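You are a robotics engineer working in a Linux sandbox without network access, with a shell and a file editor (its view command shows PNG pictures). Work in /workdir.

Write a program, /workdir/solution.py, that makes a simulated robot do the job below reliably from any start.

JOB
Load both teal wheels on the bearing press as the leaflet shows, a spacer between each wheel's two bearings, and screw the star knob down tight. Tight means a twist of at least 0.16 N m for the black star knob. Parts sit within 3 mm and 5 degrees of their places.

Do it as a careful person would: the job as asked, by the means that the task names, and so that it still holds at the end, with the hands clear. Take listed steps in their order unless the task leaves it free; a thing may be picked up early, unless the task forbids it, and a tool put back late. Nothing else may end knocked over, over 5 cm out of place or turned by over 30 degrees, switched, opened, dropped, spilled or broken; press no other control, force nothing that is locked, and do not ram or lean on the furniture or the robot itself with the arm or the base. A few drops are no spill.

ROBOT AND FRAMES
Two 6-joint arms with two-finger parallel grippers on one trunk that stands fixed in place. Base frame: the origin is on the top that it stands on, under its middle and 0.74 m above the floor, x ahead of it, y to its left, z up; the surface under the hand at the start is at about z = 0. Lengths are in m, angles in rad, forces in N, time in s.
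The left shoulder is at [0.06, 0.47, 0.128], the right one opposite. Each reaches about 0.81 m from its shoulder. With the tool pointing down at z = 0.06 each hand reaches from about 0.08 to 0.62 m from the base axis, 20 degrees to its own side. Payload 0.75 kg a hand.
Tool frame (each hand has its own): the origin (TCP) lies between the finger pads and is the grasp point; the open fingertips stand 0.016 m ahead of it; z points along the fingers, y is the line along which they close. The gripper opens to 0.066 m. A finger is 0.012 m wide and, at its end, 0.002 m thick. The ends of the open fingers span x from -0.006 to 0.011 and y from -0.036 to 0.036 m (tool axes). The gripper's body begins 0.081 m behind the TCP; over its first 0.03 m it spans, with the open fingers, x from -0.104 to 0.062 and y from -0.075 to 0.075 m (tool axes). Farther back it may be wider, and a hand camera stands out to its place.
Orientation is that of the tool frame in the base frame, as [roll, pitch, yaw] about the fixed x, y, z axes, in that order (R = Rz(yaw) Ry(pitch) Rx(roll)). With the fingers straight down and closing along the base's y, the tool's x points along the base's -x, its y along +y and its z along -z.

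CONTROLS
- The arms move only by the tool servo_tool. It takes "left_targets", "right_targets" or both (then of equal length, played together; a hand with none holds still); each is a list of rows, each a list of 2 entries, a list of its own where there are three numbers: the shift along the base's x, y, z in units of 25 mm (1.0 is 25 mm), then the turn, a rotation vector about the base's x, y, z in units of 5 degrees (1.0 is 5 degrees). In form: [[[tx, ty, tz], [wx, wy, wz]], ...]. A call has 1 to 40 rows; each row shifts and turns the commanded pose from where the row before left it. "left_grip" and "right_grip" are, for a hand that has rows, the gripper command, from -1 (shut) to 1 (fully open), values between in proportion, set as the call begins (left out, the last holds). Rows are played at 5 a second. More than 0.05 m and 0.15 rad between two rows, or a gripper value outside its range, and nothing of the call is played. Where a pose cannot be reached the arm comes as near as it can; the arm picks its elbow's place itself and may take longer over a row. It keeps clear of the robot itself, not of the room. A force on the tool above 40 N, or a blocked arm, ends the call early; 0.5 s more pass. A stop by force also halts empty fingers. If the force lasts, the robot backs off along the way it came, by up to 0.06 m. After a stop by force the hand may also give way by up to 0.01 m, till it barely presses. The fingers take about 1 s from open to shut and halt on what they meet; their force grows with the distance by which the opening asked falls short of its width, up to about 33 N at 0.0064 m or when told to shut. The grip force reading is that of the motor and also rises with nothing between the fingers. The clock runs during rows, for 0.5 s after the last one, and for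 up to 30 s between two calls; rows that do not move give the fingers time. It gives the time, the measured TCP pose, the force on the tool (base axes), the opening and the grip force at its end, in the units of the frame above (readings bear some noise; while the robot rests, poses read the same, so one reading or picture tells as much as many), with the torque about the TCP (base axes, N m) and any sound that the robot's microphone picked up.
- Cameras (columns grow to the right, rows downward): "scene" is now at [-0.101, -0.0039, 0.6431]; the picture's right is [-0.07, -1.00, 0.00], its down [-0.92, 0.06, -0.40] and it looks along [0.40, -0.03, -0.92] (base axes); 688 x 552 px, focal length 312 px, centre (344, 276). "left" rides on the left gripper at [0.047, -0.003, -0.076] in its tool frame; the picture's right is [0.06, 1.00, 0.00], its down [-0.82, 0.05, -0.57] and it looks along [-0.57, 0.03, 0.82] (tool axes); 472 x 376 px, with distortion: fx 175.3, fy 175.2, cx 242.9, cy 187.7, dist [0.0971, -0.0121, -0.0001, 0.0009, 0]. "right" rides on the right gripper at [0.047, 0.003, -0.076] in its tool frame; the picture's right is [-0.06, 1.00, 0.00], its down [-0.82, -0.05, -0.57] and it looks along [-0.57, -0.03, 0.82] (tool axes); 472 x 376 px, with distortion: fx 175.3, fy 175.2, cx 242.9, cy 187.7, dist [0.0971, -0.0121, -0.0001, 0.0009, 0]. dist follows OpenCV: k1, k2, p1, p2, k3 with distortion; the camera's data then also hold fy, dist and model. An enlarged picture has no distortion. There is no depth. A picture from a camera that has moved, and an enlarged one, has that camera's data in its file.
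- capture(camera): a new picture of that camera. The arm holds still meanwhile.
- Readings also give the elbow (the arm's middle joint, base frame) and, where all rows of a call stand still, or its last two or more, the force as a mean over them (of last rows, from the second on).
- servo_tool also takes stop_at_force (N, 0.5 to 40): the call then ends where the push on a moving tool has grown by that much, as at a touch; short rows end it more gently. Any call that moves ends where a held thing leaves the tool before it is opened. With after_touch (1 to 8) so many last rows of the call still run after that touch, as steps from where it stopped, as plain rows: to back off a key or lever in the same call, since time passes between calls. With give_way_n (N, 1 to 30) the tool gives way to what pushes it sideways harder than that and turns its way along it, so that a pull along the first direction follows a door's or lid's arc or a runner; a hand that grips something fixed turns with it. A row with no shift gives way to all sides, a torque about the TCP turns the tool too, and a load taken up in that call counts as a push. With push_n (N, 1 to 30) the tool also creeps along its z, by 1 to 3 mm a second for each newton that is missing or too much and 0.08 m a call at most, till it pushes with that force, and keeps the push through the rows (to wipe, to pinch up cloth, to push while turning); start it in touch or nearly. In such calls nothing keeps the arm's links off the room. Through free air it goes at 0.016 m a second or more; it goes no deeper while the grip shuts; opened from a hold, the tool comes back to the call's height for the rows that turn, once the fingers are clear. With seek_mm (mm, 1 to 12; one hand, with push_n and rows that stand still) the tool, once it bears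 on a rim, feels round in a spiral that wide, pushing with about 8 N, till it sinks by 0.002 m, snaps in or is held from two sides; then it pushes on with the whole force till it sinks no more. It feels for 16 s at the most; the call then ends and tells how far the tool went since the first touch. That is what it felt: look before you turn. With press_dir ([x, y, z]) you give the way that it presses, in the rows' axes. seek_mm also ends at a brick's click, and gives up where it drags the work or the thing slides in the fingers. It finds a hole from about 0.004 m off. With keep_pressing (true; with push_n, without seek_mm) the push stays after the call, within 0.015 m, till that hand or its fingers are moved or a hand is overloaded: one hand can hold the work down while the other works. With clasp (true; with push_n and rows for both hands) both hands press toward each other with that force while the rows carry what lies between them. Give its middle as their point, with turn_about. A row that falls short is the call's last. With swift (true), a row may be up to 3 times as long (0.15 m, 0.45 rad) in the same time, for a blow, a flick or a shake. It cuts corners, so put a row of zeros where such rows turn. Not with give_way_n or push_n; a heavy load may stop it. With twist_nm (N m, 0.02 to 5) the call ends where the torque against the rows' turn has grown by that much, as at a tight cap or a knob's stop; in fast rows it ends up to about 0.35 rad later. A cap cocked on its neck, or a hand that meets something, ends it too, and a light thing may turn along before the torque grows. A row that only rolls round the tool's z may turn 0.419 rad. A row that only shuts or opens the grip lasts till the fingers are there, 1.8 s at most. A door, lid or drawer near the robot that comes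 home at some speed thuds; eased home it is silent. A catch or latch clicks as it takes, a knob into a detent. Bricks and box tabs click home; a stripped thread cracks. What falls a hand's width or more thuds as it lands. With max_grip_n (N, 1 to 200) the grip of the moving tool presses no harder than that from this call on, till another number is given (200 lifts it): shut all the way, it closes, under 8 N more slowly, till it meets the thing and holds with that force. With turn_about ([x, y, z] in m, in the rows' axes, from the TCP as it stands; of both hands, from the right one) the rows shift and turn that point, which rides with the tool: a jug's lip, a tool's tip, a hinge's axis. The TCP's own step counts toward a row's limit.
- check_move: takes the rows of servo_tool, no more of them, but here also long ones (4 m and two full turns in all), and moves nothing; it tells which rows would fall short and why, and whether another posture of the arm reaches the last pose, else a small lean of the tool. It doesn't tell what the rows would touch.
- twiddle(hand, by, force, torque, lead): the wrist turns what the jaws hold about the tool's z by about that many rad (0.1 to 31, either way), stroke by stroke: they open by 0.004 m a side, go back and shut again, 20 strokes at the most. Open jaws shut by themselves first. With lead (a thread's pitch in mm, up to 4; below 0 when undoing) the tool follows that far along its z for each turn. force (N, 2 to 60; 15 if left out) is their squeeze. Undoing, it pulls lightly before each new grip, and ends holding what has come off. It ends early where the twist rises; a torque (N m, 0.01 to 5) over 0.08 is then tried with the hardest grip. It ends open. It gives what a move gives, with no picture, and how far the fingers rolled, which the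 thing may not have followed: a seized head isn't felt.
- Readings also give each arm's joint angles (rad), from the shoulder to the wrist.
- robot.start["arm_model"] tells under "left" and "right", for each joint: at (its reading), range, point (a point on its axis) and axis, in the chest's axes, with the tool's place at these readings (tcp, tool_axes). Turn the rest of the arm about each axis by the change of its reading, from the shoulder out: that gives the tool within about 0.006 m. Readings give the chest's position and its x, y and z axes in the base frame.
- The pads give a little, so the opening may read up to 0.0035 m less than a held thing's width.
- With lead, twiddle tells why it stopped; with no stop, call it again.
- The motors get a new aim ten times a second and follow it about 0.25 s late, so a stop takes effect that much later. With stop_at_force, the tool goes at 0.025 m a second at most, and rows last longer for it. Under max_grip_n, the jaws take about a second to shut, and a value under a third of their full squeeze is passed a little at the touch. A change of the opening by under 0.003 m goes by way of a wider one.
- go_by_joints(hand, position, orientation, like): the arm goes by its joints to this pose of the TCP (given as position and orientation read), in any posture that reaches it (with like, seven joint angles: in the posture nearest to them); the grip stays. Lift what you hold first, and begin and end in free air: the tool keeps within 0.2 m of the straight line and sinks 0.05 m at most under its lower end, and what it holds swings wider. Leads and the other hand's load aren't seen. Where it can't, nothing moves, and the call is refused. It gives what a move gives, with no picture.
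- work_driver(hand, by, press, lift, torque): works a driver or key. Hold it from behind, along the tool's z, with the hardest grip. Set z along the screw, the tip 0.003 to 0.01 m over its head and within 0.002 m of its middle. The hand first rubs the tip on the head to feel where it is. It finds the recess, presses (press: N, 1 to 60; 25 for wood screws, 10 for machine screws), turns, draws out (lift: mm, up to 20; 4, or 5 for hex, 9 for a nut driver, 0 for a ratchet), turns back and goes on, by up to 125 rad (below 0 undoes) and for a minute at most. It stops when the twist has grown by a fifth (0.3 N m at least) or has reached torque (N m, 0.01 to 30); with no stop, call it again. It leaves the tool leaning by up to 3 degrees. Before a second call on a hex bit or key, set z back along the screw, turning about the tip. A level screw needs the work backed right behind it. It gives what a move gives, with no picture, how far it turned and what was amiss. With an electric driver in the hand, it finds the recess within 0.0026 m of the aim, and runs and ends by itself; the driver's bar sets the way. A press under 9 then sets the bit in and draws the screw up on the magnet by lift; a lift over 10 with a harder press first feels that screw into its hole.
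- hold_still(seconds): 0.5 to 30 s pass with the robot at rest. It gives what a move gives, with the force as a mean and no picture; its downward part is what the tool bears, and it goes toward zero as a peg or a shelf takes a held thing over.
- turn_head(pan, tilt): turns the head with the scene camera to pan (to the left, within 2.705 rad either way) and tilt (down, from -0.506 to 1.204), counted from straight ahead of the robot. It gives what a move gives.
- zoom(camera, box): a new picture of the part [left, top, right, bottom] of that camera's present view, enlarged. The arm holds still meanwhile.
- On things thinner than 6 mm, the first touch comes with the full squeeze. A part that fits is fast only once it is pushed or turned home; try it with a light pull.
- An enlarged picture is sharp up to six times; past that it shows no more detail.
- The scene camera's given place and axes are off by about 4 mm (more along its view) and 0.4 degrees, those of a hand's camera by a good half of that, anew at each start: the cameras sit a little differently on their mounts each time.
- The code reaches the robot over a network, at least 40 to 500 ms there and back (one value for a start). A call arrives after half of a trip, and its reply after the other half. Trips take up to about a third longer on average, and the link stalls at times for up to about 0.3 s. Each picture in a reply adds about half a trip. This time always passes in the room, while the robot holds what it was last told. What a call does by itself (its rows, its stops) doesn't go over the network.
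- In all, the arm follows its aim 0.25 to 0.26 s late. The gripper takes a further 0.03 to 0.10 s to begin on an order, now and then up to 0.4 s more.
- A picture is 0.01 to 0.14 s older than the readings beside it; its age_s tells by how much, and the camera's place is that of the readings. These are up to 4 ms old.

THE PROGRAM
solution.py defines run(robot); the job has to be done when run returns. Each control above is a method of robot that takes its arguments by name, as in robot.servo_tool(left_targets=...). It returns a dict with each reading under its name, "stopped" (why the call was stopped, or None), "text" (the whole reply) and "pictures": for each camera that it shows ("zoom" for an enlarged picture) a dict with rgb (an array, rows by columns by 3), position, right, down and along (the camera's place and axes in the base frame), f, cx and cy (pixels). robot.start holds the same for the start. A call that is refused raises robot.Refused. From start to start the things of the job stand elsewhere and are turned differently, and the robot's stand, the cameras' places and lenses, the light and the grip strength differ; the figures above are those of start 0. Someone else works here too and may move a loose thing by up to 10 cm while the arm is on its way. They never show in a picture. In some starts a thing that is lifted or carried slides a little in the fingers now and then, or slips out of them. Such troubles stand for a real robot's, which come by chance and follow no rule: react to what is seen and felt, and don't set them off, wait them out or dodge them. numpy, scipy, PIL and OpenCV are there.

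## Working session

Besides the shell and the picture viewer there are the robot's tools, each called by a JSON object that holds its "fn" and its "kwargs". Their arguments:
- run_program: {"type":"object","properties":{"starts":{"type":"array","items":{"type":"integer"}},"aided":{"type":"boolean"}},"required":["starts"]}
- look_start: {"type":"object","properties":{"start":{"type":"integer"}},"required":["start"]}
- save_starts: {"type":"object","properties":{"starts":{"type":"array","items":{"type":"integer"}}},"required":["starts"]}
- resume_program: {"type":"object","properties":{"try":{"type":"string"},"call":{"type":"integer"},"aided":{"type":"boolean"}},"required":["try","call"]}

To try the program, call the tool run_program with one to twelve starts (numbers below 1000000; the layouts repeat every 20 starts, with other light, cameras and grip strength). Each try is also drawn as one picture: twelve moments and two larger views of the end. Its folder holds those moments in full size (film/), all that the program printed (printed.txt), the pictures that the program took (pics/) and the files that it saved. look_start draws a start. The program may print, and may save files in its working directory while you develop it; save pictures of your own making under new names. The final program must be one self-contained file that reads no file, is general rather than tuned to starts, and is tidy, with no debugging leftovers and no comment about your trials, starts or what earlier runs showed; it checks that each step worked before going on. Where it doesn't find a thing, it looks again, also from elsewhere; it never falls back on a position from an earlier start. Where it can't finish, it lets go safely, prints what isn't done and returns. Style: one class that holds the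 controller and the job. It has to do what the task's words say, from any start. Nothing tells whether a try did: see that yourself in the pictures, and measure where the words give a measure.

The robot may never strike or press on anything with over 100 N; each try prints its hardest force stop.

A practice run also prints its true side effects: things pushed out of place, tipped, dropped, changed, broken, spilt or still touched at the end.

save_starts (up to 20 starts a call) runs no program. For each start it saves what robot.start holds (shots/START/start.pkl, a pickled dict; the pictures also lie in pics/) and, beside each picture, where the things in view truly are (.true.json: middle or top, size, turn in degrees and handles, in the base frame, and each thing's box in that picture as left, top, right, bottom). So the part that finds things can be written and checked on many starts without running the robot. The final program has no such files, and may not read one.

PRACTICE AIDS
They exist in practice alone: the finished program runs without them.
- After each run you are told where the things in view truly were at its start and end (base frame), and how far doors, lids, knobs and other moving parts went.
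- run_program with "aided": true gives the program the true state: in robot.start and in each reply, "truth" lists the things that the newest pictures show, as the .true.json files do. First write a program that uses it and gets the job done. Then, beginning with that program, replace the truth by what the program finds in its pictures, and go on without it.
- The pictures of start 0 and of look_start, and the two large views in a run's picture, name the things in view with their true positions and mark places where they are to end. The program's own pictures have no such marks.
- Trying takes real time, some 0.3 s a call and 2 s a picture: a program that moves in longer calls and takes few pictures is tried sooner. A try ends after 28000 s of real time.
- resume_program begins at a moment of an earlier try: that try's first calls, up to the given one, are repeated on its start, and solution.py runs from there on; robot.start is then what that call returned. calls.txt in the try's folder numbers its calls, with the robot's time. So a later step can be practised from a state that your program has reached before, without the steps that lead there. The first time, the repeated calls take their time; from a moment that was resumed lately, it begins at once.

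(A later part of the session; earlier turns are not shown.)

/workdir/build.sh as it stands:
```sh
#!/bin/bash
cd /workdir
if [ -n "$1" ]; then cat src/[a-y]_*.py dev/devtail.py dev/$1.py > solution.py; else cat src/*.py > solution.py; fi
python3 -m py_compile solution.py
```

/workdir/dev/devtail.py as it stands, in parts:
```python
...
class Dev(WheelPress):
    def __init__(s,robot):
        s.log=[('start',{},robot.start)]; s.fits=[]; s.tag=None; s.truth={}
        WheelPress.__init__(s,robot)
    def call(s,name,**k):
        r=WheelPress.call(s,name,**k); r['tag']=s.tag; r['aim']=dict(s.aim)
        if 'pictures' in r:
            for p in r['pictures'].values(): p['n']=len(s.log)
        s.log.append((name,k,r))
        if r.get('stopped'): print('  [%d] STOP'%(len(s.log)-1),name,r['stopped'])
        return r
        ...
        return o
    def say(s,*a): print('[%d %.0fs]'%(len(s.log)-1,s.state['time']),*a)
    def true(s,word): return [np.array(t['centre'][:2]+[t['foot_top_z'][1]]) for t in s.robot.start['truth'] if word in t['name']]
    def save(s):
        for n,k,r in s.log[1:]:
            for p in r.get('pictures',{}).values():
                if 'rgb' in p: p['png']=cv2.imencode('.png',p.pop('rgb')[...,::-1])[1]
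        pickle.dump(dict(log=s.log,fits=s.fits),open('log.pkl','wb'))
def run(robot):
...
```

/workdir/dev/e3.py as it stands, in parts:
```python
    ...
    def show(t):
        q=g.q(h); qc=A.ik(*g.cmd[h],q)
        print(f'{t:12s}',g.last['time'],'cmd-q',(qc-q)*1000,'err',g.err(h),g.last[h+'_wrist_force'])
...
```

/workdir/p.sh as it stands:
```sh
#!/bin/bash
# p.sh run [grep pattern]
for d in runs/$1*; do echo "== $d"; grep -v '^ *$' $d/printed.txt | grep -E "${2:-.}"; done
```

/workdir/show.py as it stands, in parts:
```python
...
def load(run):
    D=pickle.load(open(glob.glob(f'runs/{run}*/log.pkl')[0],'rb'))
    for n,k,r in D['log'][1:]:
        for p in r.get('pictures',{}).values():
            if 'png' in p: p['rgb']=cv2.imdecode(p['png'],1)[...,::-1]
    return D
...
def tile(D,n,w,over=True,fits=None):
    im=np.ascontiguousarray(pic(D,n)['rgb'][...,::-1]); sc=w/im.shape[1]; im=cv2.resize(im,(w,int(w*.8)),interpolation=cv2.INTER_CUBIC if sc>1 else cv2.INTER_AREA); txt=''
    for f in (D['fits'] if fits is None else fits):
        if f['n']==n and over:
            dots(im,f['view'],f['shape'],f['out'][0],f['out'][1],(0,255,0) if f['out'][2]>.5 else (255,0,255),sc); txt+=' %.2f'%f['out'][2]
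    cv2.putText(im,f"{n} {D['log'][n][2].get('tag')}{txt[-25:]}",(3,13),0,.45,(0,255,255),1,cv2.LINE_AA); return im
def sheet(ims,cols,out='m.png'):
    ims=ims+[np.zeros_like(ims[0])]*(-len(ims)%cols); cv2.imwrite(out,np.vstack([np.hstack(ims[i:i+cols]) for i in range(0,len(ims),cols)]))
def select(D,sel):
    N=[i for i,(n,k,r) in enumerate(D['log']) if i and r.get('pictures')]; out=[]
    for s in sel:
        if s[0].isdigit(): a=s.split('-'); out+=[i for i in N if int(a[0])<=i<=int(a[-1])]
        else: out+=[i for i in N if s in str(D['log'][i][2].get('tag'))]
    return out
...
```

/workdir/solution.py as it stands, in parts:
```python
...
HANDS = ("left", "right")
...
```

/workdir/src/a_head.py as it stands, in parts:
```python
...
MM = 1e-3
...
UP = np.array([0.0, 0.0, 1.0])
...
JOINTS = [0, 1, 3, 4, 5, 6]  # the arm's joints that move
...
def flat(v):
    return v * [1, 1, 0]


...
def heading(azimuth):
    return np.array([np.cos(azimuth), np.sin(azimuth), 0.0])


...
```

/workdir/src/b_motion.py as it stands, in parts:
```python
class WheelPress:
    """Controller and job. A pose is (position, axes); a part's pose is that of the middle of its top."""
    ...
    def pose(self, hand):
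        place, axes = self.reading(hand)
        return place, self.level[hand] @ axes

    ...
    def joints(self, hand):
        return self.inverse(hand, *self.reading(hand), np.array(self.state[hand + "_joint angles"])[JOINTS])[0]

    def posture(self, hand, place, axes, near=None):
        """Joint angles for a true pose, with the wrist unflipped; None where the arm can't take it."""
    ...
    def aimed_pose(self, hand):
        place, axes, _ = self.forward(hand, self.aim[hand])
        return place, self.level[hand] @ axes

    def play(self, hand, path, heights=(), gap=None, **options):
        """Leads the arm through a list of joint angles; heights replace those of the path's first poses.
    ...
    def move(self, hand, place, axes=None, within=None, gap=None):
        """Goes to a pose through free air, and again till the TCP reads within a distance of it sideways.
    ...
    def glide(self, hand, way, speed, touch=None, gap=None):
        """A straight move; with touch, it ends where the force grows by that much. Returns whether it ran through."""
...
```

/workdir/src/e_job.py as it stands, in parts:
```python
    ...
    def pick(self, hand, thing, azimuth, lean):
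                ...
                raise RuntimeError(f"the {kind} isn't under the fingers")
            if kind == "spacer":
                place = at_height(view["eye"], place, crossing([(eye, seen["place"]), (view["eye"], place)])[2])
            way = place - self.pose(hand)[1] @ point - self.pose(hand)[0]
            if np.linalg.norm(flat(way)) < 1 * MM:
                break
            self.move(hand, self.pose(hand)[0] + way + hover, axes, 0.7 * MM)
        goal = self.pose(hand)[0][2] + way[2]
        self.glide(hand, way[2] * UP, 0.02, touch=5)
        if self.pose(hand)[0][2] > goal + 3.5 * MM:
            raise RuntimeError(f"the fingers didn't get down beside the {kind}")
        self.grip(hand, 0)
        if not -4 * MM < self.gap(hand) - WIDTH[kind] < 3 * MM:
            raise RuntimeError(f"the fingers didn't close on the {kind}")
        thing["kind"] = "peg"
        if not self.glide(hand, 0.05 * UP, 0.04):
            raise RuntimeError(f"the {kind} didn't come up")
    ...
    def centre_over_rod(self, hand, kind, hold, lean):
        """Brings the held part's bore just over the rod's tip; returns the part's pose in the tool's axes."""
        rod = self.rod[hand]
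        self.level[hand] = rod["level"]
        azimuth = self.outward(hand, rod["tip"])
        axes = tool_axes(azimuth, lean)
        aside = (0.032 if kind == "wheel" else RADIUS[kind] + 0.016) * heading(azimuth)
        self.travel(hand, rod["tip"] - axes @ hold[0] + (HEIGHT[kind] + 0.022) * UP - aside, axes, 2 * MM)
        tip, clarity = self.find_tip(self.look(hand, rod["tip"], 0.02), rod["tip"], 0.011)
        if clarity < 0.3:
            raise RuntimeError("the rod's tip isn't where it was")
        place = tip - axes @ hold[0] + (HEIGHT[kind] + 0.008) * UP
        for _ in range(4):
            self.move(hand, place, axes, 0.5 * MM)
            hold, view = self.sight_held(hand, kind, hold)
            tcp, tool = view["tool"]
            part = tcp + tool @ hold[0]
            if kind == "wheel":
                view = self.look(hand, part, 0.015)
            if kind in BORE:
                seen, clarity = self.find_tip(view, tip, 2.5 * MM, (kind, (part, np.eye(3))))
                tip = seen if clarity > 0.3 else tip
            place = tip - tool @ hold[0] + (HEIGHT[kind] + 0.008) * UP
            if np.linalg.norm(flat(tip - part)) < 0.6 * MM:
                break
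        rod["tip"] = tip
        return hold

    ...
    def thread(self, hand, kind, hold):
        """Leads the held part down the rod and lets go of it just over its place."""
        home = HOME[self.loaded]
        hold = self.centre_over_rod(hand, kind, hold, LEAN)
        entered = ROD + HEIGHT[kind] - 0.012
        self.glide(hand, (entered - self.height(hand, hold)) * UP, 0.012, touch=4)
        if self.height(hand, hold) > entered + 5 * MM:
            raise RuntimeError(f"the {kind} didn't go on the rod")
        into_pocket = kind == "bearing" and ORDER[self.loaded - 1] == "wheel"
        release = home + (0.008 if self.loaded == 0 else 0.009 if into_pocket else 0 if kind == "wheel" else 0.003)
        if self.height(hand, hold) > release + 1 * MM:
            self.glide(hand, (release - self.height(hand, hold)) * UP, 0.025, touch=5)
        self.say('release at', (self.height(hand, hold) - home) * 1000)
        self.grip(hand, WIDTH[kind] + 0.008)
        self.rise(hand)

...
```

{"fn": "run_program", "kwargs": {"starts": [0]}}

```text
start 0: the program ran to its end; ended at 114 s after 60 calls; force stops 0; side effects: wp bearing is still touched; picture: runs/019_start0/film.png
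truly, at the start (base frame, m): bearing press middle [0.251, -0.02, 0.071], turned -90.0 degrees; blue sealed bearing middle [0.206, 0.11, 0.026], turned -90.0 degrees; bearing spacer middle [0.206, 0.23, 0.027], turned -90.0 degrees; teal stunt wheel middle [0.331, 0.19, 0.042], turned -90.0 degrees; blue sealed bearing middle [0.206, 0.17, 0.026], turned -90.0 degrees; red press drift middle [0.179, 0.271, 0.019], turned -61.0 degrees; blue sealed bearing middle [0.206, -0.15, 0.026], turned -90.0 degrees; bearing spacer middle [0.206, -0.27, 0.027], turned -90.0 degrees; teal stunt wheel middle [0.331, -0.23, 0.042], turned -90.0 degrees; blue sealed bearing middle [0.206, -0.21, 0.026], turned -90.0 degrees; red press drift middle [0.108, -0.29, 0.007], turned 45.0 degrees; black star knob middle [0.281, -0.34, 0.026], turned -90.0 degrees; wheel press kit board middle [0.311, -0.02, 0.018], turned -90.0 degrees; wheel press leaflet middle [0.582, -0.056, 0.133], turned -91.0 degrees; threadlock dropper middle [0.326, -0.56, 0.039], turned 90.0 degrees; purple stunt peg middle [0.416, -0.56, 0.025], turned 90.0 degrees
truly, at the end (base frame, m): bearing press middle [0.251, -0.02, 0.071], turned -90.0 degrees; blue sealed bearing middle [0.206, 0.11, 0.026], turned -90.0 degrees; bearing spacer middle [0.206, 0.23, 0.027], turned -90.0 degrees; teal stunt wheel middle [0.331, 0.19, 0.042], turned -90.0 degrees; blue sealed bearing middle [0.206, 0.17, 0.026], turned -90.0 degrees; red press drift middle [0.179, 0.271, 0.019], turned -61.0 degrees; blue sealed bearing middle [0.206, -0.15, 0.026], turned -90.0 degrees; bearing spacer middle [0.206, -0.27, 0.027], turned -90.0 degrees; teal stunt wheel middle [0.331, -0.23, 0.042], turned -90.0 degrees; blue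 sealed bearing middle [0.251, -0.021, 0.132], turned -81.0 degrees; red press drift middle [0.108, -0.29, 0.007], turned 45.0 degrees; black star knob middle [0.281, -0.34, 0.026], turned -90.0 degrees; wheel press kit board middle [0.311, -0.02, 0.018], turned -90.0 degrees; lube dropper middle [0.326, 0.51, 0.039], turned 90.0 degrees; teal stunt peg middle [0.416, 0.51, 0.025], turned 90.0 degrees; paste pot middle [0.226, 0.515, 0.021], turned -100.0 degrees
ng as the tool got
FAIL thread <- experiment <- run RuntimeError: the bearing didn't go on the rod
```

```bash
cd /workdir; ./p.sh 019 | tail -n +14
```

```text
[56 106s]   tip [ 0.1 -0.2] 0.37 off part [ -0.15   1.02 -15.1 ]
[59 111s]   tip [-0.1  0.2] 0.32 off part [ -0.5    1.15 -13.06]
  [60] STOP servo_tool stopped in row 6 (right hand): the force on the tool changed by as much as was asked; the commanded pose now lies on the row's line, as far along as the tool got
FAIL thread <- experiment <- run RuntimeError: the bearing didn't go on the rod
```

```bash
cd /workdir && ./p.sh 019 | head -14 | tail -8; python3 show.py 019 5 300 put; python3 - <<'EOF'
exec(open('/workdir/show.py').read().split('if __name__')[0])
np.set_printoptions(precision=1,suppress=True,linewidth=200)
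D=load('019'); r=type('R',(),{})(); r.start=D['log'][0][2]; g=WheelPress(r)
for i in range(42,61):
    n,k,r=D['log'][i]
    if n=='servo_tool':
        rows=np.array(k['right_targets']); print(i,len(rows),rows[:,0].sum(0)*25,np.array(r['right_position'])*1000,np.array(r['right_joint angles'])[JOINTS]*1000,r['right_wrist_force'])
EOF
```

```text
[29 57s] right rod [247.45 -16.32 132.09] [-0.77  1.02 -0.  ]
[30 62s] --- bearing right [ 0.21 -0.22  0.03]
[33 69s]   examine bearing [ 198.81 -204.47   31.43] tilt [0.78 0.05] 1.00
[42 83s] held [ 0.28 -0.11 -0.03] [-1.65 -1.38] 20.6
[46 90s]   tip [-1.2  1.1] 0.73
[49 95s]   tip [ 0.5 -0.6] 0.51 off part [ -0.03   0.65 -15.49]
[52 99s]   tip [-0.1  0.1] 0.49 off part [  0.13   0.67 -15.19]
[56 106s]   tip [ 0.1 -0.2] 0.37 off part [ -0.15   1.02 -15.1 ]
43 8 [ -0.    0.  120.7] [ 190.5 -210.2  198.2] [ 1332.  -442.  2173.  -372.  1108. -2232.] [0.7, 2.6, -5.2]
44 7 [ 29.7 169.5   1.4] [221.  -42.9 202.5] [ 1339.    61.  1669.  -353.  1018. -2346.] [-1.9, -6.2, -2.0]
45 8 [ -2.2   0.8 -42.2] [218.9 -39.2 163.9] [ 1344.   110.  1728.  -367.   939. -2314.] [0.1, 0.2, 2.5]
47 8 [ 20.   17.9 -10.6] [238.3 -20.7 152.5] [ 1311.   190.  1662.  -368.   913. -2342.] [0.9, -0.5, 1.6]
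48 8 [ 0.3 -0.4  0.5] [239.3 -21.5 153.5] [ 1306.   188.  1660.  -356.   915. -2347.] [-0.1, 0.4, 2.3]
50 8 [ 0.3 -0.5 -0.2] [240.7 -21.7 153. ] [ 1304.   190.  1658.  -360.   915. -2351.] [0.1, -1.9, 1.4]
51 8 [-0.8 -0.1  0.2] [239.2 -21.6 153.5] [ 1306.   187.  1662.  -358.   913. -2354.] [-0.6, -1.0, 1.7]
53 8 [ 0.  -0.1 -0.3] [238.2 -22.  152.8] [ 1309.   188.  1662.  -361.   916. -2347.] [-0.4, -1.6, 0.7]
54 8 [0.7 0.1 0.2] [239.8 -21.3 154. ] [ 1306.   188.  1660.  -361.   913. -2347.] [0.0, 0.4, 2.4]
55 8 [-0.3 -0.3 -0.5] [239.3 -22.  153.2] [ 1306.   185.  1667.  -360.   908. -2342.] [-0.1, -0.5, 3.9]
57 8 [ 0.1 -0.  -0.1] [239.2 -23.9 150.1] [ 1306.   188.  1670.  -360.   911. -2351.] [-1.7, -5.5, -1.1]
58 8 [0.2 1.9 2.9] [239.6 -22.1 151.2] [ 1306.   192.  1662.  -361.   915. -2346.] [-2.8, -7.6, -1.8]
60 9 [  0.   -0.  -18.1] [239.2 -21.5 145.8] [ 1309.   197.  1674.  -374.   897. -2332.] [-1.3, -6.9, -1.1]
```

View /workdir/m.png

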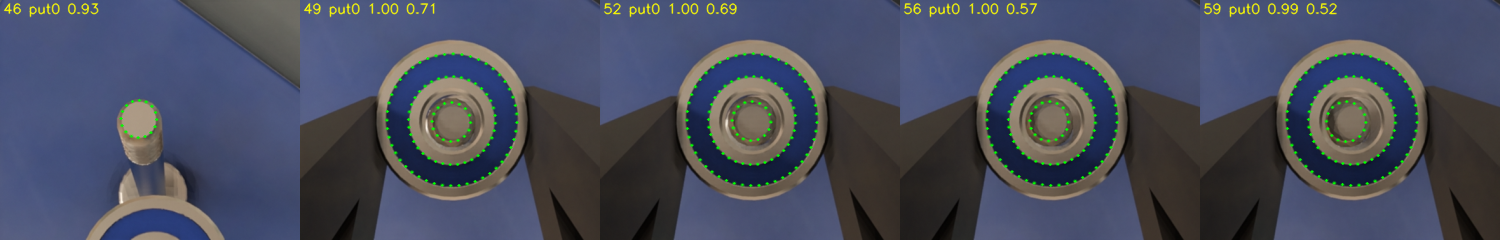

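```bash
cd /workdir && python3 - <<'EOF'
e=open('/workdir/src/e_job.py').read()
e=e.replace('self.move(hand, place, axes, 0.5 * MM)','self.move(hand, place, axes, 0.7 * MM)').replace('flat(tip - part)) < 0.6 * MM','flat(tip - part)) < 0.8 * MM')
e=e.replace('UP, 0.012, touch=4)','UP, 0.012, touch=12)').replace('0.025, touch=5)','0.025, touch=8)').replace('0.02, touch=5)','0.02, touch=8)')
open('/workdir/src/e_job.py','w').write(e)
t=open('/workdir/dev/devtail.py').read()
t=t.replace("name,r['stopped'])","name,r['stopped'][:70])")
open('/workdir/dev/devtail.py','w').write(t)
EOF
./build.sh x5
```

```text
(no output)
```

{"fn": "run_program", "kwargs": {"starts": [0,103]}}

```text
start 0: the program ran to its end; ended at 244 s after 133 calls; force stops 0; side effects: wp bearing is still touched; picture: runs/020_start0/film.png
truly, at the start (base frame, m): bearing press middle [0.251, -0.02, 0.071], turned -90.0 degrees; blue sealed bearing middle [0.206, 0.11, 0.026], turned -90.0 degrees; bearing spacer middle [0.206, 0.23, 0.027], turned -90.0 degrees; teal stunt wheel middle [0.331, 0.19, 0.042], turned -90.0 degrees; blue sealed bearing middle [0.206, 0.17, 0.026], turned -90.0 degrees; red press drift middle [0.179, 0.271, 0.019], turned -61.0 degrees; blue sealed bearing middle [0.206, -0.15, 0.026], turned -90.0 degrees; bearing spacer middle [0.206, -0.27, 0.027], turned -90.0 degrees; teal stunt wheel middle [0.331, -0.23, 0.042], turned -90.0 degrees; blue sealed bearing middle [0.206, -0.21, 0.026], turned -90.0 degrees; red press drift middle [0.108, -0.29, 0.007], turned 45.0 degrees; black star knob middle [0.281, -0.34, 0.026], turned -90.0 degrees; wheel press kit board middle [0.311, -0.02, 0.018], turned -90.0 degrees; wheel press leaflet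 middle [0.582, -0.056, 0.133], turned -91.0 degrees; threadlock dropper middle [0.326, -0.56, 0.039], turned 90.0 degrees; purple stunt peg middle [0.416, -0.56, 0.025], turned 90.0 degrees
truly, at the end (base frame, m): bearing press middle [0.251, -0.02, 0.071], turned -90.0 degrees; blue sealed bearing middle [0.206, 0.11, 0.026], turned -90.0 degrees; bearing spacer middle [0.206, 0.23, 0.027], turned -90.0 degrees; teal stunt wheel middle [0.331, 0.19, 0.042], turned -90.0 degrees; blue sealed bearing middle [0.251, -0.02, 0.131], turned -91.0 degrees; red press drift middle [0.179, 0.271, 0.019], turned -61.0 degrees; blue sealed bearing middle [0.206, -0.15, 0.026], turned -90.0 degrees; bearing spacer middle [0.251, -0.02, 0.054], turned -78.0 degrees; teal stunt wheel middle [0.251, -0.02, 0.054], turned 40.0 degrees; blue sealed bearing middle [0.251, -0.02, 0.046], turned -79.0 degrees; red press drift middle [0.108, -0.29, 0.007], turned 45.0 degrees; black star knob middle [0.281, -0.34, 0.026], turned -90.0 degrees; wheel press kit board middle [0.311, -0.02, 0.018], turned -90.0 degrees; threadlock dropper middle [0.326, -0.56, 0.039], turned 90.0 degrees; purple stunt peg middle [0.416, -0.56, 0.025], turned 90.0 degrees; grease pot middle [0.226, -0.555, 0.023], turned -100.0 degrees
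 changed by as muc
FAIL thread <- experiment <- run RuntimeError: the bearing didn't go on the rod

start 103: the program ran to its end; ended at 576 s after 300 calls; force stops 0; side effects: wp bearing is still touched; picture: runs/020_start103/film.png
truly, at the start (base frame, m): bearing press middle [0.251, -0.02, 0.071], turned -90.0 degrees; blue sealed bearing middle [0.206, 0.11, 0.026], turned -90.0 degrees; bearing spacer middle [0.206, 0.23, 0.027], turned -90.0 degrees; teal stunt wheel middle [0.331, 0.19, 0.042], turned -90.0 degrees; blue sealed bearing middle [0.206, 0.17, 0.026], turned -90.0 degrees; red press drift middle [0.135, 0.233, 0.007], turned -53.0 degrees; blue sealed bearing middle [0.206, -0.15, 0.026], turned -90.0 degrees; bearing spacer middle [0.206, -0.27, 0.027], turned -90.0 degrees; teal stunt wheel middle [0.331, -0.23, 0.042], turned -90.0 degrees; blue sealed bearing middle [0.206, -0.21, 0.026], turned -90.0 degrees; red press drift middle [0.139, -0.305, 0.013], turned 144.0 degrees; black star knob middle [0.281, -0.34, 0.026], turned -90.0 degrees; wheel press kit board middle [0.311, -0.02, 0.018], turned -90.0 degrees; wheel press leaflet middle [0.576, -0.02, 0.133], turned -90.0 degrees
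truly, at the end (base frame, m): bearing press middle [0.251, -0.02, 0.071], turned -90.0 degrees; blue sealed bearing middle [0.251, -0.019, 0.132], turned -92.0 degrees; bearing spacer middle [0.251, -0.02, 0.092], turned -98.0 degrees; teal stunt wheel middle [0.251, -0.019, 0.092], turned -132.0 degrees; blue sealed bearing middle [0.251, -0.02, 0.062], turned -86.0 degrees; blue sealed bearing middle [0.251, -0.02, 0.083], turned -88.0 degrees; teal stunt wheel middle [0.251, -0.02, 0.054], turned 40.0 degrees; blue sealed bearing middle [0.251, -0.02, 0.045], turned -82.0 degrees; red press drift middle [0.138, -0.305, 0.013], turned 145.0 degrees; black star knob middle [0.281, -0.34, 0.026], turned -90.0 degrees; wheel press kit board middle [0.311, -0.02, 0.018], turned -90.0 degrees; threadlock dropper middle [0.326, -0.56, 0.039], turned 90.0 degrees; purple stunt peg middle [0.416, -0.56, 0.025], turned 90.0 degrees; grease pot middle [0.226, -0.555, 0.023], turned -100.0 degrees; purple stunt peg middle [0.476, -0.555, 0.025], turned 90.0 degrees; wheel press leaflet middle [0.576, -0.02, 0.133], turned -90.0 degrees
changed by as much
FAIL thread <- experiment <- run RuntimeError: the bearing didn't go on the rod
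```

```bash
cd /workdir; ./p.sh 020 'held|---|release|on rod|STOP|FAIL|drift'
```

```text
== runs/020_start0
[30 62s] --- bearing right [ 0.21 -0.22  0.03]
[41 81s] held [ 0.95 -0.15  0.83] [-2.1  -1.11] 20.8
[50 99s] release at 8.08969999846406
[54 106s] on rod bearing [-0.53 -0.25  0.56] 0.7976190476190477 [-0.06  0.07 -1.61]
[54 106s] --- spacer right [ 0.21 -0.28  0.03]
[65 124s] held [-0.09  0.01 -0.04] [ 0.04 -0.01] 11.4
[73 140s] release at 3.2829275130568796
[77 147s] on rod spacer [-2.32 -2.11  9.97] 0.7375 [-0.04  0.04 -1.61]
[77 147s] --- wheel right [ 0.34 -0.23  0.05]
[91 172s] held [-0.83  0.06 -0.03] [0.5  1.78] 30.900000000000002
[112 204s] release at 0.6976452971534999
[116 210s] on rod wheel [-0.26 -0.26 -1.15] 0.9583333333333334 [-0.    0.   -2.48]
[116 210s] --- bearing left [0.21 0.17 0.03]
[126 231s] held [ 1.98 -0.11 -0.04] [1.57 1.95] 20.9
  [133] STOP servo_tool stopped in row 10 (left hand): the force on the tool changed by as muc
FAIL thread <- experiment <- run RuntimeError: the bearing didn't go on the rod
== runs/020_start103
[30 70s] --- bearing right [ 0.21 -0.21  0.03]
[44 96s] held [ 0.81 -0.02 -0.18] [-1.56 -1.37] 20.9
[58 122s] release at 8.255435968453455
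[62 129s] on rod bearing [-0.73 -0.92  1.82] 0.7976190476190477 [ 0.06 -0.06 -2.55]
[62 129s] --- spacer right [ 0.21 -0.27  0.03]
[73 148s] held [ 0.37 -0.13  0.18] [0.15 0.03] 11.6
  [87] STOP servo_tool stopped in row 4 (right hand): the force on the tool changed by as muc
[87 174s] release at 59.08324412044168
[92 182s] on rod spacer [-2.76 -2.45 11.22] 0.6625 [-0.04  0.04 -2.29]
[92 182s] --- wheel right [ 0.33 -0.23  0.05]
[106 209s] held [0.11 0.12 1.25] [0.56 1.81] 30.900000000000002
[121 238s] release at 1.3451116486961137
[125 245s] on rod wheel [-0.96 -0.68  0.51] 0.9479166666666666 [-0.05  0.06 -3.43]
[125 245s] --- bearing left [0.21 0.17 0.03]
[137 270s] held [-0.74  0.09  0.41] [-2.46  1.05] 20.9
  [146] STOP servo_tool stopped in row 4 (left hand): the force on the tool changed by as much
[146 287s] release at 51.429303624475374
[151 295s] on rod bearing [-1.18  0.48  1.31] 0.7976190476190477 [-0.16 -0.17 -2.86]
[151 295s] --- drift left [0.13 0.23 0.02]
[154 303s]   examine drift [119.86 224.71  20.98] tilt [ 0.67 -2.08] 0.84
[161 315s] held [-0.49 -0.05  1.17] [ 1.73 -3.97] 28.6
[172 339s] release at 3.50056794271069
[176 346s] on rod drift [-2.09  1.41  5.05] 0.6442307692307693 [-0.14 -0.15 -3.41]
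[176 346s] --- bearing right [ 0.21 -0.15  0.03]
[193 379s] held [-0.18 -0.04 -0.27] [-1.62 -1.62] 20.7
[201 394s] release at 3.894140764858847
[205 401s] on rod bearing [-0.72 -0.99  1.46] 0.7976190476190477 [ 0.07 -0.08 -2.25]
[205 401s] --- spacer left [0.21 0.23 0.03]
[220 431s] held [-0.02 -0.07 -0.01] [-0. -0.] 11.299999999999999
[236 464s] release at 2.8054321637285202
[240 470s] on rod spacer [-2.17  1.98  6.4 ] 0.625 [ 0.    0.   -2.38]
[240 470s] --- wheel left [0.33 0.19 0.05]
[254 496s] held [-1.43  0.06  0.55] [ 0.62 -1.59] 30.900000000000002
[273 528s] release at 2.2677349986629096
[278 536s] on rod wheel [-0.59  0.71 -0.49] 0.9479166666666666 [ 0.04  0.04 -3.12]
[278 536s] --- bearing left [0.21 0.11 0.03]
[287 551s] held [ 0.17  0.1  -0.56] [-1.44  1.25] 20.6
  [300] STOP servo_tool stopped in row 9 (left hand): the force on the tool changed by as much
FAIL thread <- experiment <- run RuntimeError: the bearing didn't go on the rod
```

```bash
cd /workdir && cat > t13.py <<'EOF'
exec(open('/workdir/show.py').read().split('if __name__')[0])
np.set_printoptions(precision=1,suppress=True,linewidth=200)
D=load(sys.argv[1]); h=sys.argv[2]
for i in range(int(sys.argv[3]),int(sys.argv[4])+1):
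    n,k,r=D['log'][i]
    if h+'_targets' in k:
        rows=np.array(k[h+'_targets']); print(i,len(rows),rows[:,0].sum(0)*25,np.array(r[h+'_position'])*1000,(np.array(r[h+'_joint angles'])[JOINTS]*1000).astype(int),r[h+'_wrist_force'],'%.1f'%(r[h+'_finger_gap']*1000),(r['stopped'] or '')[:22])
    elif n not in('zoom','servo_tool','capture'): print(i,n,k,r['text'][:700])
EOF
python3 t13.py 020_start0 left 128 133; ./p.sh 020_start0 '^\[13'; python3 t13.py 020_start103 left 292 300;  ./p.sh 020_start103 '^\[29'; python3 t13.py 020_start103 left 142 147; python3 t13.py 020_start103 right 84 88; python3 - <<'EOF'
exec(open('/workdir/show.py').read().split('if __name__')[0])
A=load('020_start0'); B=load('020_start103')
sheet([tile(A,n,360) for n in select(A,['put3'])[-2:]]+[tile(B,n,360) for n in select(B,['put8'])[-2:]+select(B,['pick4','put4','check4'])],4)
print(A['log'][133][2]['text'])
EOF
```

```text
128 7 [  23.8 -171.     0.6] [228.   18.4 201.6] [ 1316   171  1504  -276  1103 -2423] [-2.6, 9.4, -4.4] 20.9 
129 8 [ -2.2  -1.  -46.7] [225.6  14.7 160.5] [ 1323   218  1573  -293  1020 -2396] [0.2, 1.6, 1.5] 20.9 
131 8 [ 21.  -17.9 -10.7] [246.2  -3.3 150.6] [ 1288   295  1497  -283  1000 -2424] [0.2, -1.0, 3.8] 20.9 
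133 10 [ -0.    0.  -20.9] [247.9  -3.1 139.4] [ 1288   300  1531  -300   955 -2405] [-1.2, 4.1, -1.8] 20.9 stopped in row 10 (lef
== runs/020_start0
[130 238s]   tip [0.1 0.3] 0.75
[132 241s]   tip [-0.3 -0.2] 0.48 off part [  0.78  -0.08 -15.71]
292 8 [ 19.4 -18.4 -12.5] [234.8 -23.4 154.9] [ 1328   298  1503  -326   916 -2381] [1.0, -0.4, 2.5] 20.6 
293 8 [0.1 0.7 0.7] [234.3 -21.1 154.8] [ 1328   293  1508  -330   923 -2381] [-0.3, -0.1, 1.8] 20.6 
294 8 [ 0.4 -0.7  0.7] [234.5 -22.5 155.8] [ 1328   293  1506  -328   920 -2386] [-0.9, 1.6, 1.5] 20.6 
296 8 [0.3 0.5 0. ] [235.6 -22.2 156.2] [ 1325   291  1508  -325   915 -2389] [-0.1, -0.9, 2.8] 20.6 
297 8 [-0.4  0.2 -0.2] [234.7 -21.1 154.3] [ 1328   291  1513  -328   916 -2379] [0.2, 0.5, 1.7] 20.6 
298 8 [ 0.2 -0.5  1. ] [235.1 -22.2 156.3] [ 1328   291  1508  -330   918 -2379] [0.9, -1.3, 4.8] 20.6 
300 10 [  0.    0.  -20.5] [235.  -21.3 148.6] [ 1330   297  1529  -344   894 -2368] [-1.3, 5.3, -2.1] 20.6 stopped in row 9 (left
== runs/020_start103
[29 65s]   tip [ 0.1 -2.2] 0.63
[29 65s] right rod [245.69 -17.57 125.69] [-1.25 -0.43  0.  ]
[291 558s]   tip [-0.5 -0.5] 0.72
[295 566s]   tip [-0.1  0.4] 0.52 off part [  0.64   0.52 -15.09]
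[299 573s]   tip [ 0.2 -0.1] 0.63 off part [  0.31   0.2  -15.45]
142 8 [ 19.7 -18.3 -10.9] [234.4 -22.2 156.7] [ 1326   290  1508  -321   916 -2391] [0.2, -1.5, 3.9] 20.9 
143 8 [ 0.5 -0.1  0.4] [235.6 -22.8 158.4] [ 1326   295  1497  -326   927 -2386] [0.7, -1.5, 3.0] 20.9 
145 10 [ -0.    0.  -21.3] [235.4 -22.6 137.5] [ 1326   309  1548  -344   862 -2358] [0.6, -1.5, 4.3] 20.9 
146 11 [  0.    0.  -48.9] [235.4 -22.4 131. ] [ 1326   314  1562  -349   841 -2349] [0.4, 1.1, -6.3] 20.9 stopped in row 4 (left
147 5 [0. 0. 0.] [234.9 -19.5 130.2] [ 1326   314  1560  -344   859 -2354] [-0.5, 2.3, -1.3] 29.9 
84 8 [-0.1 -0.4 -0.9] [238.5 -23.  149.3] [ 1295   185  1674  -326   899 -2367] [0.8, 0.4, 2.6] 11.6 
86 10 [  0.   -0.  -20.2] [238.4 -23.4 129. ] [ 1293   206  1716  -337   840 -2347] [0.5, 1.4, 2.7] 11.6 
87 14 [  0.   -0.  -64.4] [238.7 -23.8 120.7] [ 1293   215  1731  -349   817 -2330] [0.3, -1.2, -0.7] 11.6 stopped in row 4 (righ
88 5 [0. 0. 0.] [238.7 -24.8 120.4] [ 1293   215  1731  -347   824 -2339] [-0.1, -2.3, -1.2] 20.6 
time: 243.6
left_position: [0.2479, -0.0031, 0.1394]
left_orientation: [3.135, -0.445, -0.679]
left_wrist_force: [-1.2, 4.1, -1.8]
left_torque: [-0.19, -0.08, -0.06]
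left_finger_gap: 0.0209
left_grip_force: 33.1
left_joint angles: [1.288, 0.3, 0.0, 1.531, -0.3, 0.955, -2.405]
left_elbow: [0.1003, 0.3288, 0.3956]
right_position: [0.3269, -0.4399, 0.2522]
right_orientation: [-3.088, -0.491, -0.627]
right_wrist_force: [1.5, 1.4, 0.4]
right_torque: [-0.06, 0.08, -0.06]
right_finger_gap: 0.0661
right_grip_force: 0.1
right_joint angles: [0.394, -0.529, 0.0, 2.063, -0.398, 1.307, -2.089]
right_elbow: [-0.033, -0.5096, 0.4172]
left joints allow a turn about the tool's z of: [0.524, -5.411]
chest position: [-0.0002, 0.0001, 0.128]
chest axes: [[1.0, 0.0, 0.0], [0.0, 1.0, 0.0], [0.0, 0.0, 1.0]]
head pan, tilt: [-0.066, 1.162]
stopped in row 10 (left hand): the force on the tool changed by as much as was asked; the commanded pose now lies on the row's line, as far along as the tool got
```

View /workdir/m.png

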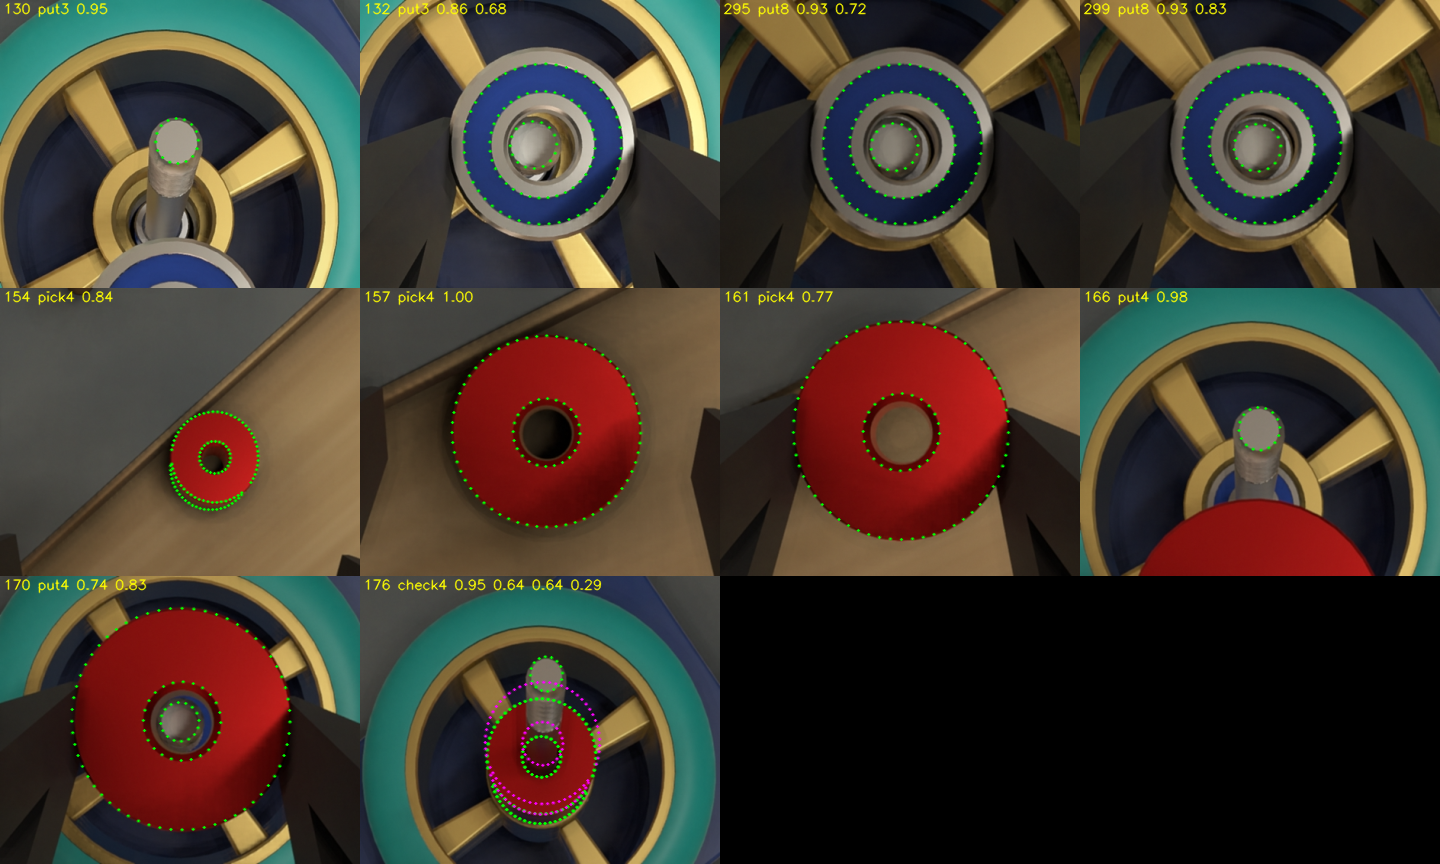

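```bash
cd /workdir && python3 - <<'EOF'
t=open('/workdir/dev/devtail.py').read()
t=t.replace("r['aim']=dict(s.aim)","r['aim']=dict(s.aim); r['snap']=s.snap()")
t=t.replace("    def say(s","""    def snap(s): return pickle.dumps({k:v for k,v in s.__dict__.items() if k not in('robot','state','log','fits','tag','truth','scene','start')})
    def restore(s,blob):
        import base64,zlib
        s.__dict__.update(pickle.loads(zlib.decompress(base64.b64decode(blob))))
    def say(s""")
open('/workdir/dev/devtail.py','w').write(t)
EOF
cat > dev/x6.py <<'EOF'
def jiggle(g,h,down,r):
    place,axes=g.aimed_pose(h); path=[g.aim[h]]
    pts=[-UP*down*.5,-UP*down]+[-UP*down+heading(a)*r*min(1,a/3+.3) for a in np.arange(12)*np.pi/4]+[-UP*down]*2
    for p in pts: path.append(g.posture(h,place+p,axes,path[-1]))
    g.play(h,path[1:])
def experiment(g):
    h='left'; R=Rotation.from_euler('xyz',[3.135,-0.445,-0.679]).as_matrix()
    z0=g.pose(h)[0][2]; g.say('start',g.pose(h)[0]*1000)
    g.glide(h,UP*.035,.03)
    base=np.array([247.0,-3.4,150.6])*MM
    for mode in('jiggle','seek'):
        for d in [(1.5,0),(0,1.5),(-1.5,0),(0,-1.5),(2.5,0),(0,2.5),(-2.5,0),(0,-2.5)]:
            g.move(h,base+np.r_[d,0]*MM,R,.0007); p0=g.pose(h)[0]
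            ran=g.glide(h,-UP*.022,.012,touch=10); p1=g.pose(h)[0]; s='%s off %s ran %s at %s'%(mode,(p0-base)[:2]*1000,ran,(p1-base)*1000)
            if p1[2]>.135:
                t0=g.state['time']
                if mode=='jiggle': jiggle(g,h,.009,.002)
                else:
                    r=g.call('servo_tool',left_targets=[[[0,0,0],[0,0,0]]]*5,push_n=6,seek_mm=4,press_dir=[0,0,-1]); g.aim[h]=g.joints(h); s+=' '+r['text'].splitlines()[-1][:150]
                s+=' -> %s %.0fs F%s'%((g.pose(h)[0]-base)*1000,g.state['time']-t0,g.state[h+'_wrist_force'])
            g.say(s)
            g.glide(h,UP*(base[2]+.02-g.pose(h)[0][2]),.03)
EOF
./build.sh x6
```

```text
(no output)
```

{"fn": "resume_program", "kwargs": {"try": "020_start0", "call": 133}}

```text
start 0: the program crashed; ended at 243 s after 0 calls; force stops 0; side effects: wp bearing is still touched; picture: runs/021_start0/film.png
truly, at the start (base frame, m): bearing press middle [0.251, -0.02, 0.071], turned -90.0 degrees; blue sealed bearing middle [0.206, 0.11, 0.026], turned -90.0 degrees; bearing spacer middle [0.206, 0.23, 0.027], turned -90.0 degrees; teal stunt wheel middle [0.331, 0.19, 0.042], turned -90.0 degrees; blue sealed bearing middle [0.206, 0.17, 0.026], turned -90.0 degrees; red press drift middle [0.179, 0.271, 0.019], turned -61.0 degrees; blue sealed bearing middle [0.206, -0.15, 0.026], turned -90.0 degrees; bearing spacer middle [0.206, -0.27, 0.027], turned -90.0 degrees; teal stunt wheel middle [0.331, -0.23, 0.042], turned -90.0 degrees; blue sealed bearing middle [0.206, -0.21, 0.026], turned -90.0 degrees; red press drift middle [0.108, -0.29, 0.007], turned 45.0 degrees; black star knob middle [0.281, -0.34, 0.026], turned -90.0 degrees; wheel press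 kit board middle [0.311, -0.02, 0.018], turned -90.0 degrees; wheel press leaflet middle [0.582, -0.056, 0.133], turned -91.0 degrees; threadlock dropper middle [0.326, -0.56, 0.039], turned 90.0 degrees; purple stunt peg middle [0.416, -0.56, 0.025], turned 90.0 degrees
truly, at the end (base frame, m): bearing press middle [0.251, -0.02, 0.071], turned -90.0 degrees; blue sealed bearing middle [0.206, 0.11, 0.026], turned -90.0 degrees; bearing spacer middle [0.206, 0.23, 0.027], turned -90.0 degrees; teal stunt wheel middle [0.331, 0.19, 0.042], turned -90.0 degrees; blue sealed bearing middle [0.251, -0.02, 0.131], turned -93.0 degrees; red press drift middle [0.179, 0.271, 0.019], turned -61.0 degrees; blue sealed bearing middle [0.206, -0.15, 0.026], turned -90.0 degrees; teal stunt wheel middle [0.251, -0.02, 0.054], turned 38.0 degrees; blue sealed bearing middle [0.251, -0.02, 0.046], turned -77.0 degrees; red press drift middle [0.108, -0.29, 0.007], turned 45.0 degrees; black star knob middle [0.281, -0.34, 0.026], turned -90.0 degrees; wheel press kit board middle [0.311, -0.02, 0.018], turned -90.0 degrees; threadlock dropper middle [0.326, -0.56, 0.039], turned 90.0 degrees; purple stunt peg middle [0.416, -0.56, 0.025], turned 90.0 degrees; grease pot middle [0.226, -0.555, 0.023], turned -100.0 degrees; purple stunt peg middle [0.476, -0.555, 0.025], turned 90.0 degrees
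Traceback (most recent call last):
  File "solution.py", line 897, in run
    g=Dev(robot)
  File "solution.py", line 863, in __init__
    WheelPress.__init__(s,robot)
    ~~~~~~~~~~~~~~~~~~~^^^^^^^^^
  File "solution.py", line 166, in __init__
    self.scene = robot.start["pictures"]["scene"]
                 ~~~~~~~~~~~~~~~~~~~~~~~^^^^^^^^^
KeyError: 'scene'
```

```bash
cd /workdir; ./p.sh 021 | grep -v STOP
```

```text
== runs/021_start0
Traceback (most recent call last):
  File "solution.py", line 897, in run
    g=Dev(robot)
  File "solution.py", line 863, in __init__
    WheelPress.__init__(s,robot)
    ~~~~~~~~~~~~~~~~~~~^^^^^^^^^
  File "solution.py", line 166, in __init__
    self.scene = robot.start["pictures"]["scene"]
                 ~~~~~~~~~~~~~~~~~~~~~~~^^^^^^^^^
KeyError: 'scene'
```

```bash
cd /workdir && python3 - <<'EOF'
t=open('/workdir/dev/devtail.py').read()
t=t.replace("""        WheelPress.__init__(s,robot)
""","""        if 'RESUME' in globals():
            import base64,zlib
            start,snap,scene=pickle.loads(zlib.decompress(base64.b64decode(RESUME))); now=robot.start
            for p in list(start['pictures'].values())+[scene]: p['rgb']=np.zeros(p['shape'],np.uint8)
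            robot.start=start; s.log=[('start',{},start)]; WheelPress.__init__(s,robot); s.state=now; s.scene=scene
            s.aim={h:s.joints(h) for h in HANDS}
            if snap: s.__dict__.update(pickle.loads(snap))
        else: WheelPress.__init__(s,robot)
""")
i=t.index("    def restore"); j=t.index("    def say(s"); t=t[:i]+t[j:]
t=t.replace("r['snap']=s.snap()","r['snap']=s.snap()")
open('/workdir/dev/devtail.py','w').write(t)
open('/workdir/res.py','w').write('''import sys,pickle,glob,base64,zlib,os,copy
run,call,x=sys.argv[1],int(sys.argv[2]),sys.argv[3]
D=pickle.load(open(glob.glob(f'runs/{run}*/log.pkl')[0],'rb')); L=D['log']
start=copy.deepcopy(L[0][2]); start.pop('truth',None)
for p in start['pictures'].values(): p['shape']=p.pop('rgb').shape
# the snapshot taken with the following call holds the aim after this one
snap=L[min(call+1,len(L)-1)][2].get('snap') if call+1<len(L) else D.get('end')
blob=base64.b64encode(zlib.compress(pickle.dumps((start,snap,dict(start['pictures']['scene']))))).decode()
os.system(f'./build.sh {x}'); open('solution.py','a').write(f'\\nRESUME={blob!r}\\n')
''')
t=open('/workdir/dev/devtail.py').read()
t=t.replace("dict(log=s.log,fits=s.fits)","dict(log=s.log,fits=s.fits,end=s.snap())")
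open('/workdir/dev/devtail.py','w').write(t)
EOF
python3 res.py 020_start0 133 x6
```

```text
(no output)
```

{"fn": "resume_program", "kwargs": {"try": "020_start0", "call": 133}}

```text
start 0: the program ran to its end; ended at 488 s after 82 calls; force stops 0; side effects: wp bearing is still touched; picture: runs/022_start0/film.png
truly, at the start (base frame, m): bearing press middle [0.251, -0.02, 0.071], turned -90.0 degrees; blue sealed bearing middle [0.206, 0.11, 0.026], turned -90.0 degrees; bearing spacer middle [0.206, 0.23, 0.027], turned -90.0 degrees; teal stunt wheel middle [0.331, 0.19, 0.042], turned -90.0 degrees; blue sealed bearing middle [0.206, 0.17, 0.026], turned -90.0 degrees; red press drift middle [0.179, 0.271, 0.019], turned -61.0 degrees; blue sealed bearing middle [0.206, -0.15, 0.026], turned -90.0 degrees; bearing spacer middle [0.206, -0.27, 0.027], turned -90.0 degrees; teal stunt wheel middle [0.331, -0.23, 0.042], turned -90.0 degrees; blue sealed bearing middle [0.206, -0.21, 0.026], turned -90.0 degrees; red press drift middle [0.108, -0.29, 0.007], turned 45.0 degrees; black star knob middle [0.281, -0.34, 0.026], turned -90.0 degrees; wheel press kit board middle [0.311, -0.02, 0.018], turned -90.0 degrees; wheel press leaflet middle [0.582, -0.056, 0.133], turned -91.0 degrees; threadlock dropper middle [0.326, -0.56, 0.039], turned 90.0 degrees; purple stunt peg middle [0.416, -0.56, 0.025], turned 90.0 degrees
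truly, at the end (base frame, m): bearing press middle [0.248, -0.011, 0.071], turned -90.0 degrees; blue sealed bearing middle [0.206, 0.11, 0.026], turned -90.0 degrees; bearing spacer middle [0.206, 0.23, 0.027], turned -90.0 degrees; teal stunt wheel middle [0.331, 0.19, 0.042], turned -90.0 degrees; blue sealed bearing middle [0.251, -0.021, 0.143], turned -96.0 degrees; red press drift middle [0.179, 0.271, 0.019], turned -61.0 degrees; blue sealed bearing middle [0.206, -0.15, 0.026], turned -90.0 degrees; teal stunt wheel middle [0.248, -0.011, 0.054], turned 38.0 degrees; red press drift middle [0.108, -0.29, 0.007], turned 45.0 degrees; black star knob middle [0.281, -0.34, 0.026], turned -90.0 degrees; wheel press kit board middle [0.311, -0.02, 0.018], turned -90.0 degrees; threadlock dropper middle [0.326, -0.56, 0.039], turned 90.0 degrees; purple stunt peg middle [0.416, -0.56, 0.025], turned 90.0 degrees; grease pot middle [0.226, -0.555, 0.023], turned -100.0 degrees; purple stunt peg middle [0.476, -0.555, 0.025], turned 90.0 degrees; wheel press leaflet middle [0.582, -0.056, 0.133], turned -91.0 degrees
  -5.  -69.8] 14s F[2.0, -5.8, 5.1]
[81 486s] seek off [ 0.1 -2.2] ran True at [  1.9  -2.9 -19.1]
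```

```bash
cd /workdir; ./p.sh 022 | grep -v STOP
```

```text
== runs/022_start0
[0 242s] start [247.4  -3.4 140.8]
[7 259s] jiggle off [2. 0.] ran False at [  0.2   0.6 -10.1] -> [  0.4   0.4 -16.1] 4s F[0.8, -1.6, 1.3]
[11 268s] jiggle off [-0.4  1.2] ran True at [  0.4   0.4 -18.2]
[15 279s] jiggle off [-1.3  0.4] ran False at [-1.1 -1.9 -8.8] -> [-0.4 -3.9 -9.3] 4s F[0.3, -0.2, 4.2]
[20 292s] jiggle off [ 0.1 -1.4] ran False at [ 1.  -2.6 -8.8] -> [ 1.7 -3.8 -9.2] 4s F[-0.4, 1.4, 5.4]
[25 304s] jiggle off [2.4 0.1] ran False at [  4.   -1.8 -10.1] -> [  5.1  -3.8 -10.2] 4s F[0.5, 0.0, 4.8]
[29 313s] jiggle off [-0.3  2.5] ran True at [  0.6   0.5 -15.7]
[33 324s] jiggle off [-2.3 -0.6] ran False at [-0.2 -2.6 -9.2] -> [ 1.  -4.6 -9.8] 4s F[0.8, 1.1, 4.0]
[38 337s] jiggle off [-0.6 -2.7] ran False at [ 1.3 -5.8 -9.4] -> [  2.5  -7.7 -10.1] 4s F[0.5, 0.8, 4.8]
[42 346s] seek off [ 1.4 -0.1] ran False at [  0.2   0.3 -16.6]
[48 360s] seek off [0.  1.6] ran True at [  0.2   0.3 -16.5]
[52 370s] seek off [-1.4  0.5] ran False at [  0.2   0.3 -17.4]
[58 386s] seek off [-0.1 -1.1] ran False at [  0.8  -1.1 -10. ] stopped in row 5 (left hand): it sank and bears again, or is held from two sides; the commanded pose is now the measured one -> [  0.2   0.  -15.6] 5s F[0.1, 1.8, -1.4]
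[65 418s] seek off [1.4 0. ] ran False at [  1.3  -0.2 -11.2] head pan, tilt: [-0.066, 1.162] -> [  0.6   0.4 -68.9] 19s F[-0.5, 0.5, 6.6]
[70 445s] seek off [0. 3.] ran False at [-0.3  3.  -9.8] stopped in row 5 (left hand): it sank and bears again, or is held from two sides; the commanded pose is now the measured one -> [  9.4  -1.3 -68.6] 17s F[-0.3, 3.0, 1.2]
[76 473s] seek off [-2.4  0.1] ran True at [ -0.3  -2.4 -13.9] head pan, tilt: [-0.066, 1.162] -> [  3.6  -5.  -69.8] 14s F[2.0, -5.8, 5.1]
[81 486s] seek off [ 0.1 -2.2] ran True at [  1.9  -2.9 -19.1]
```

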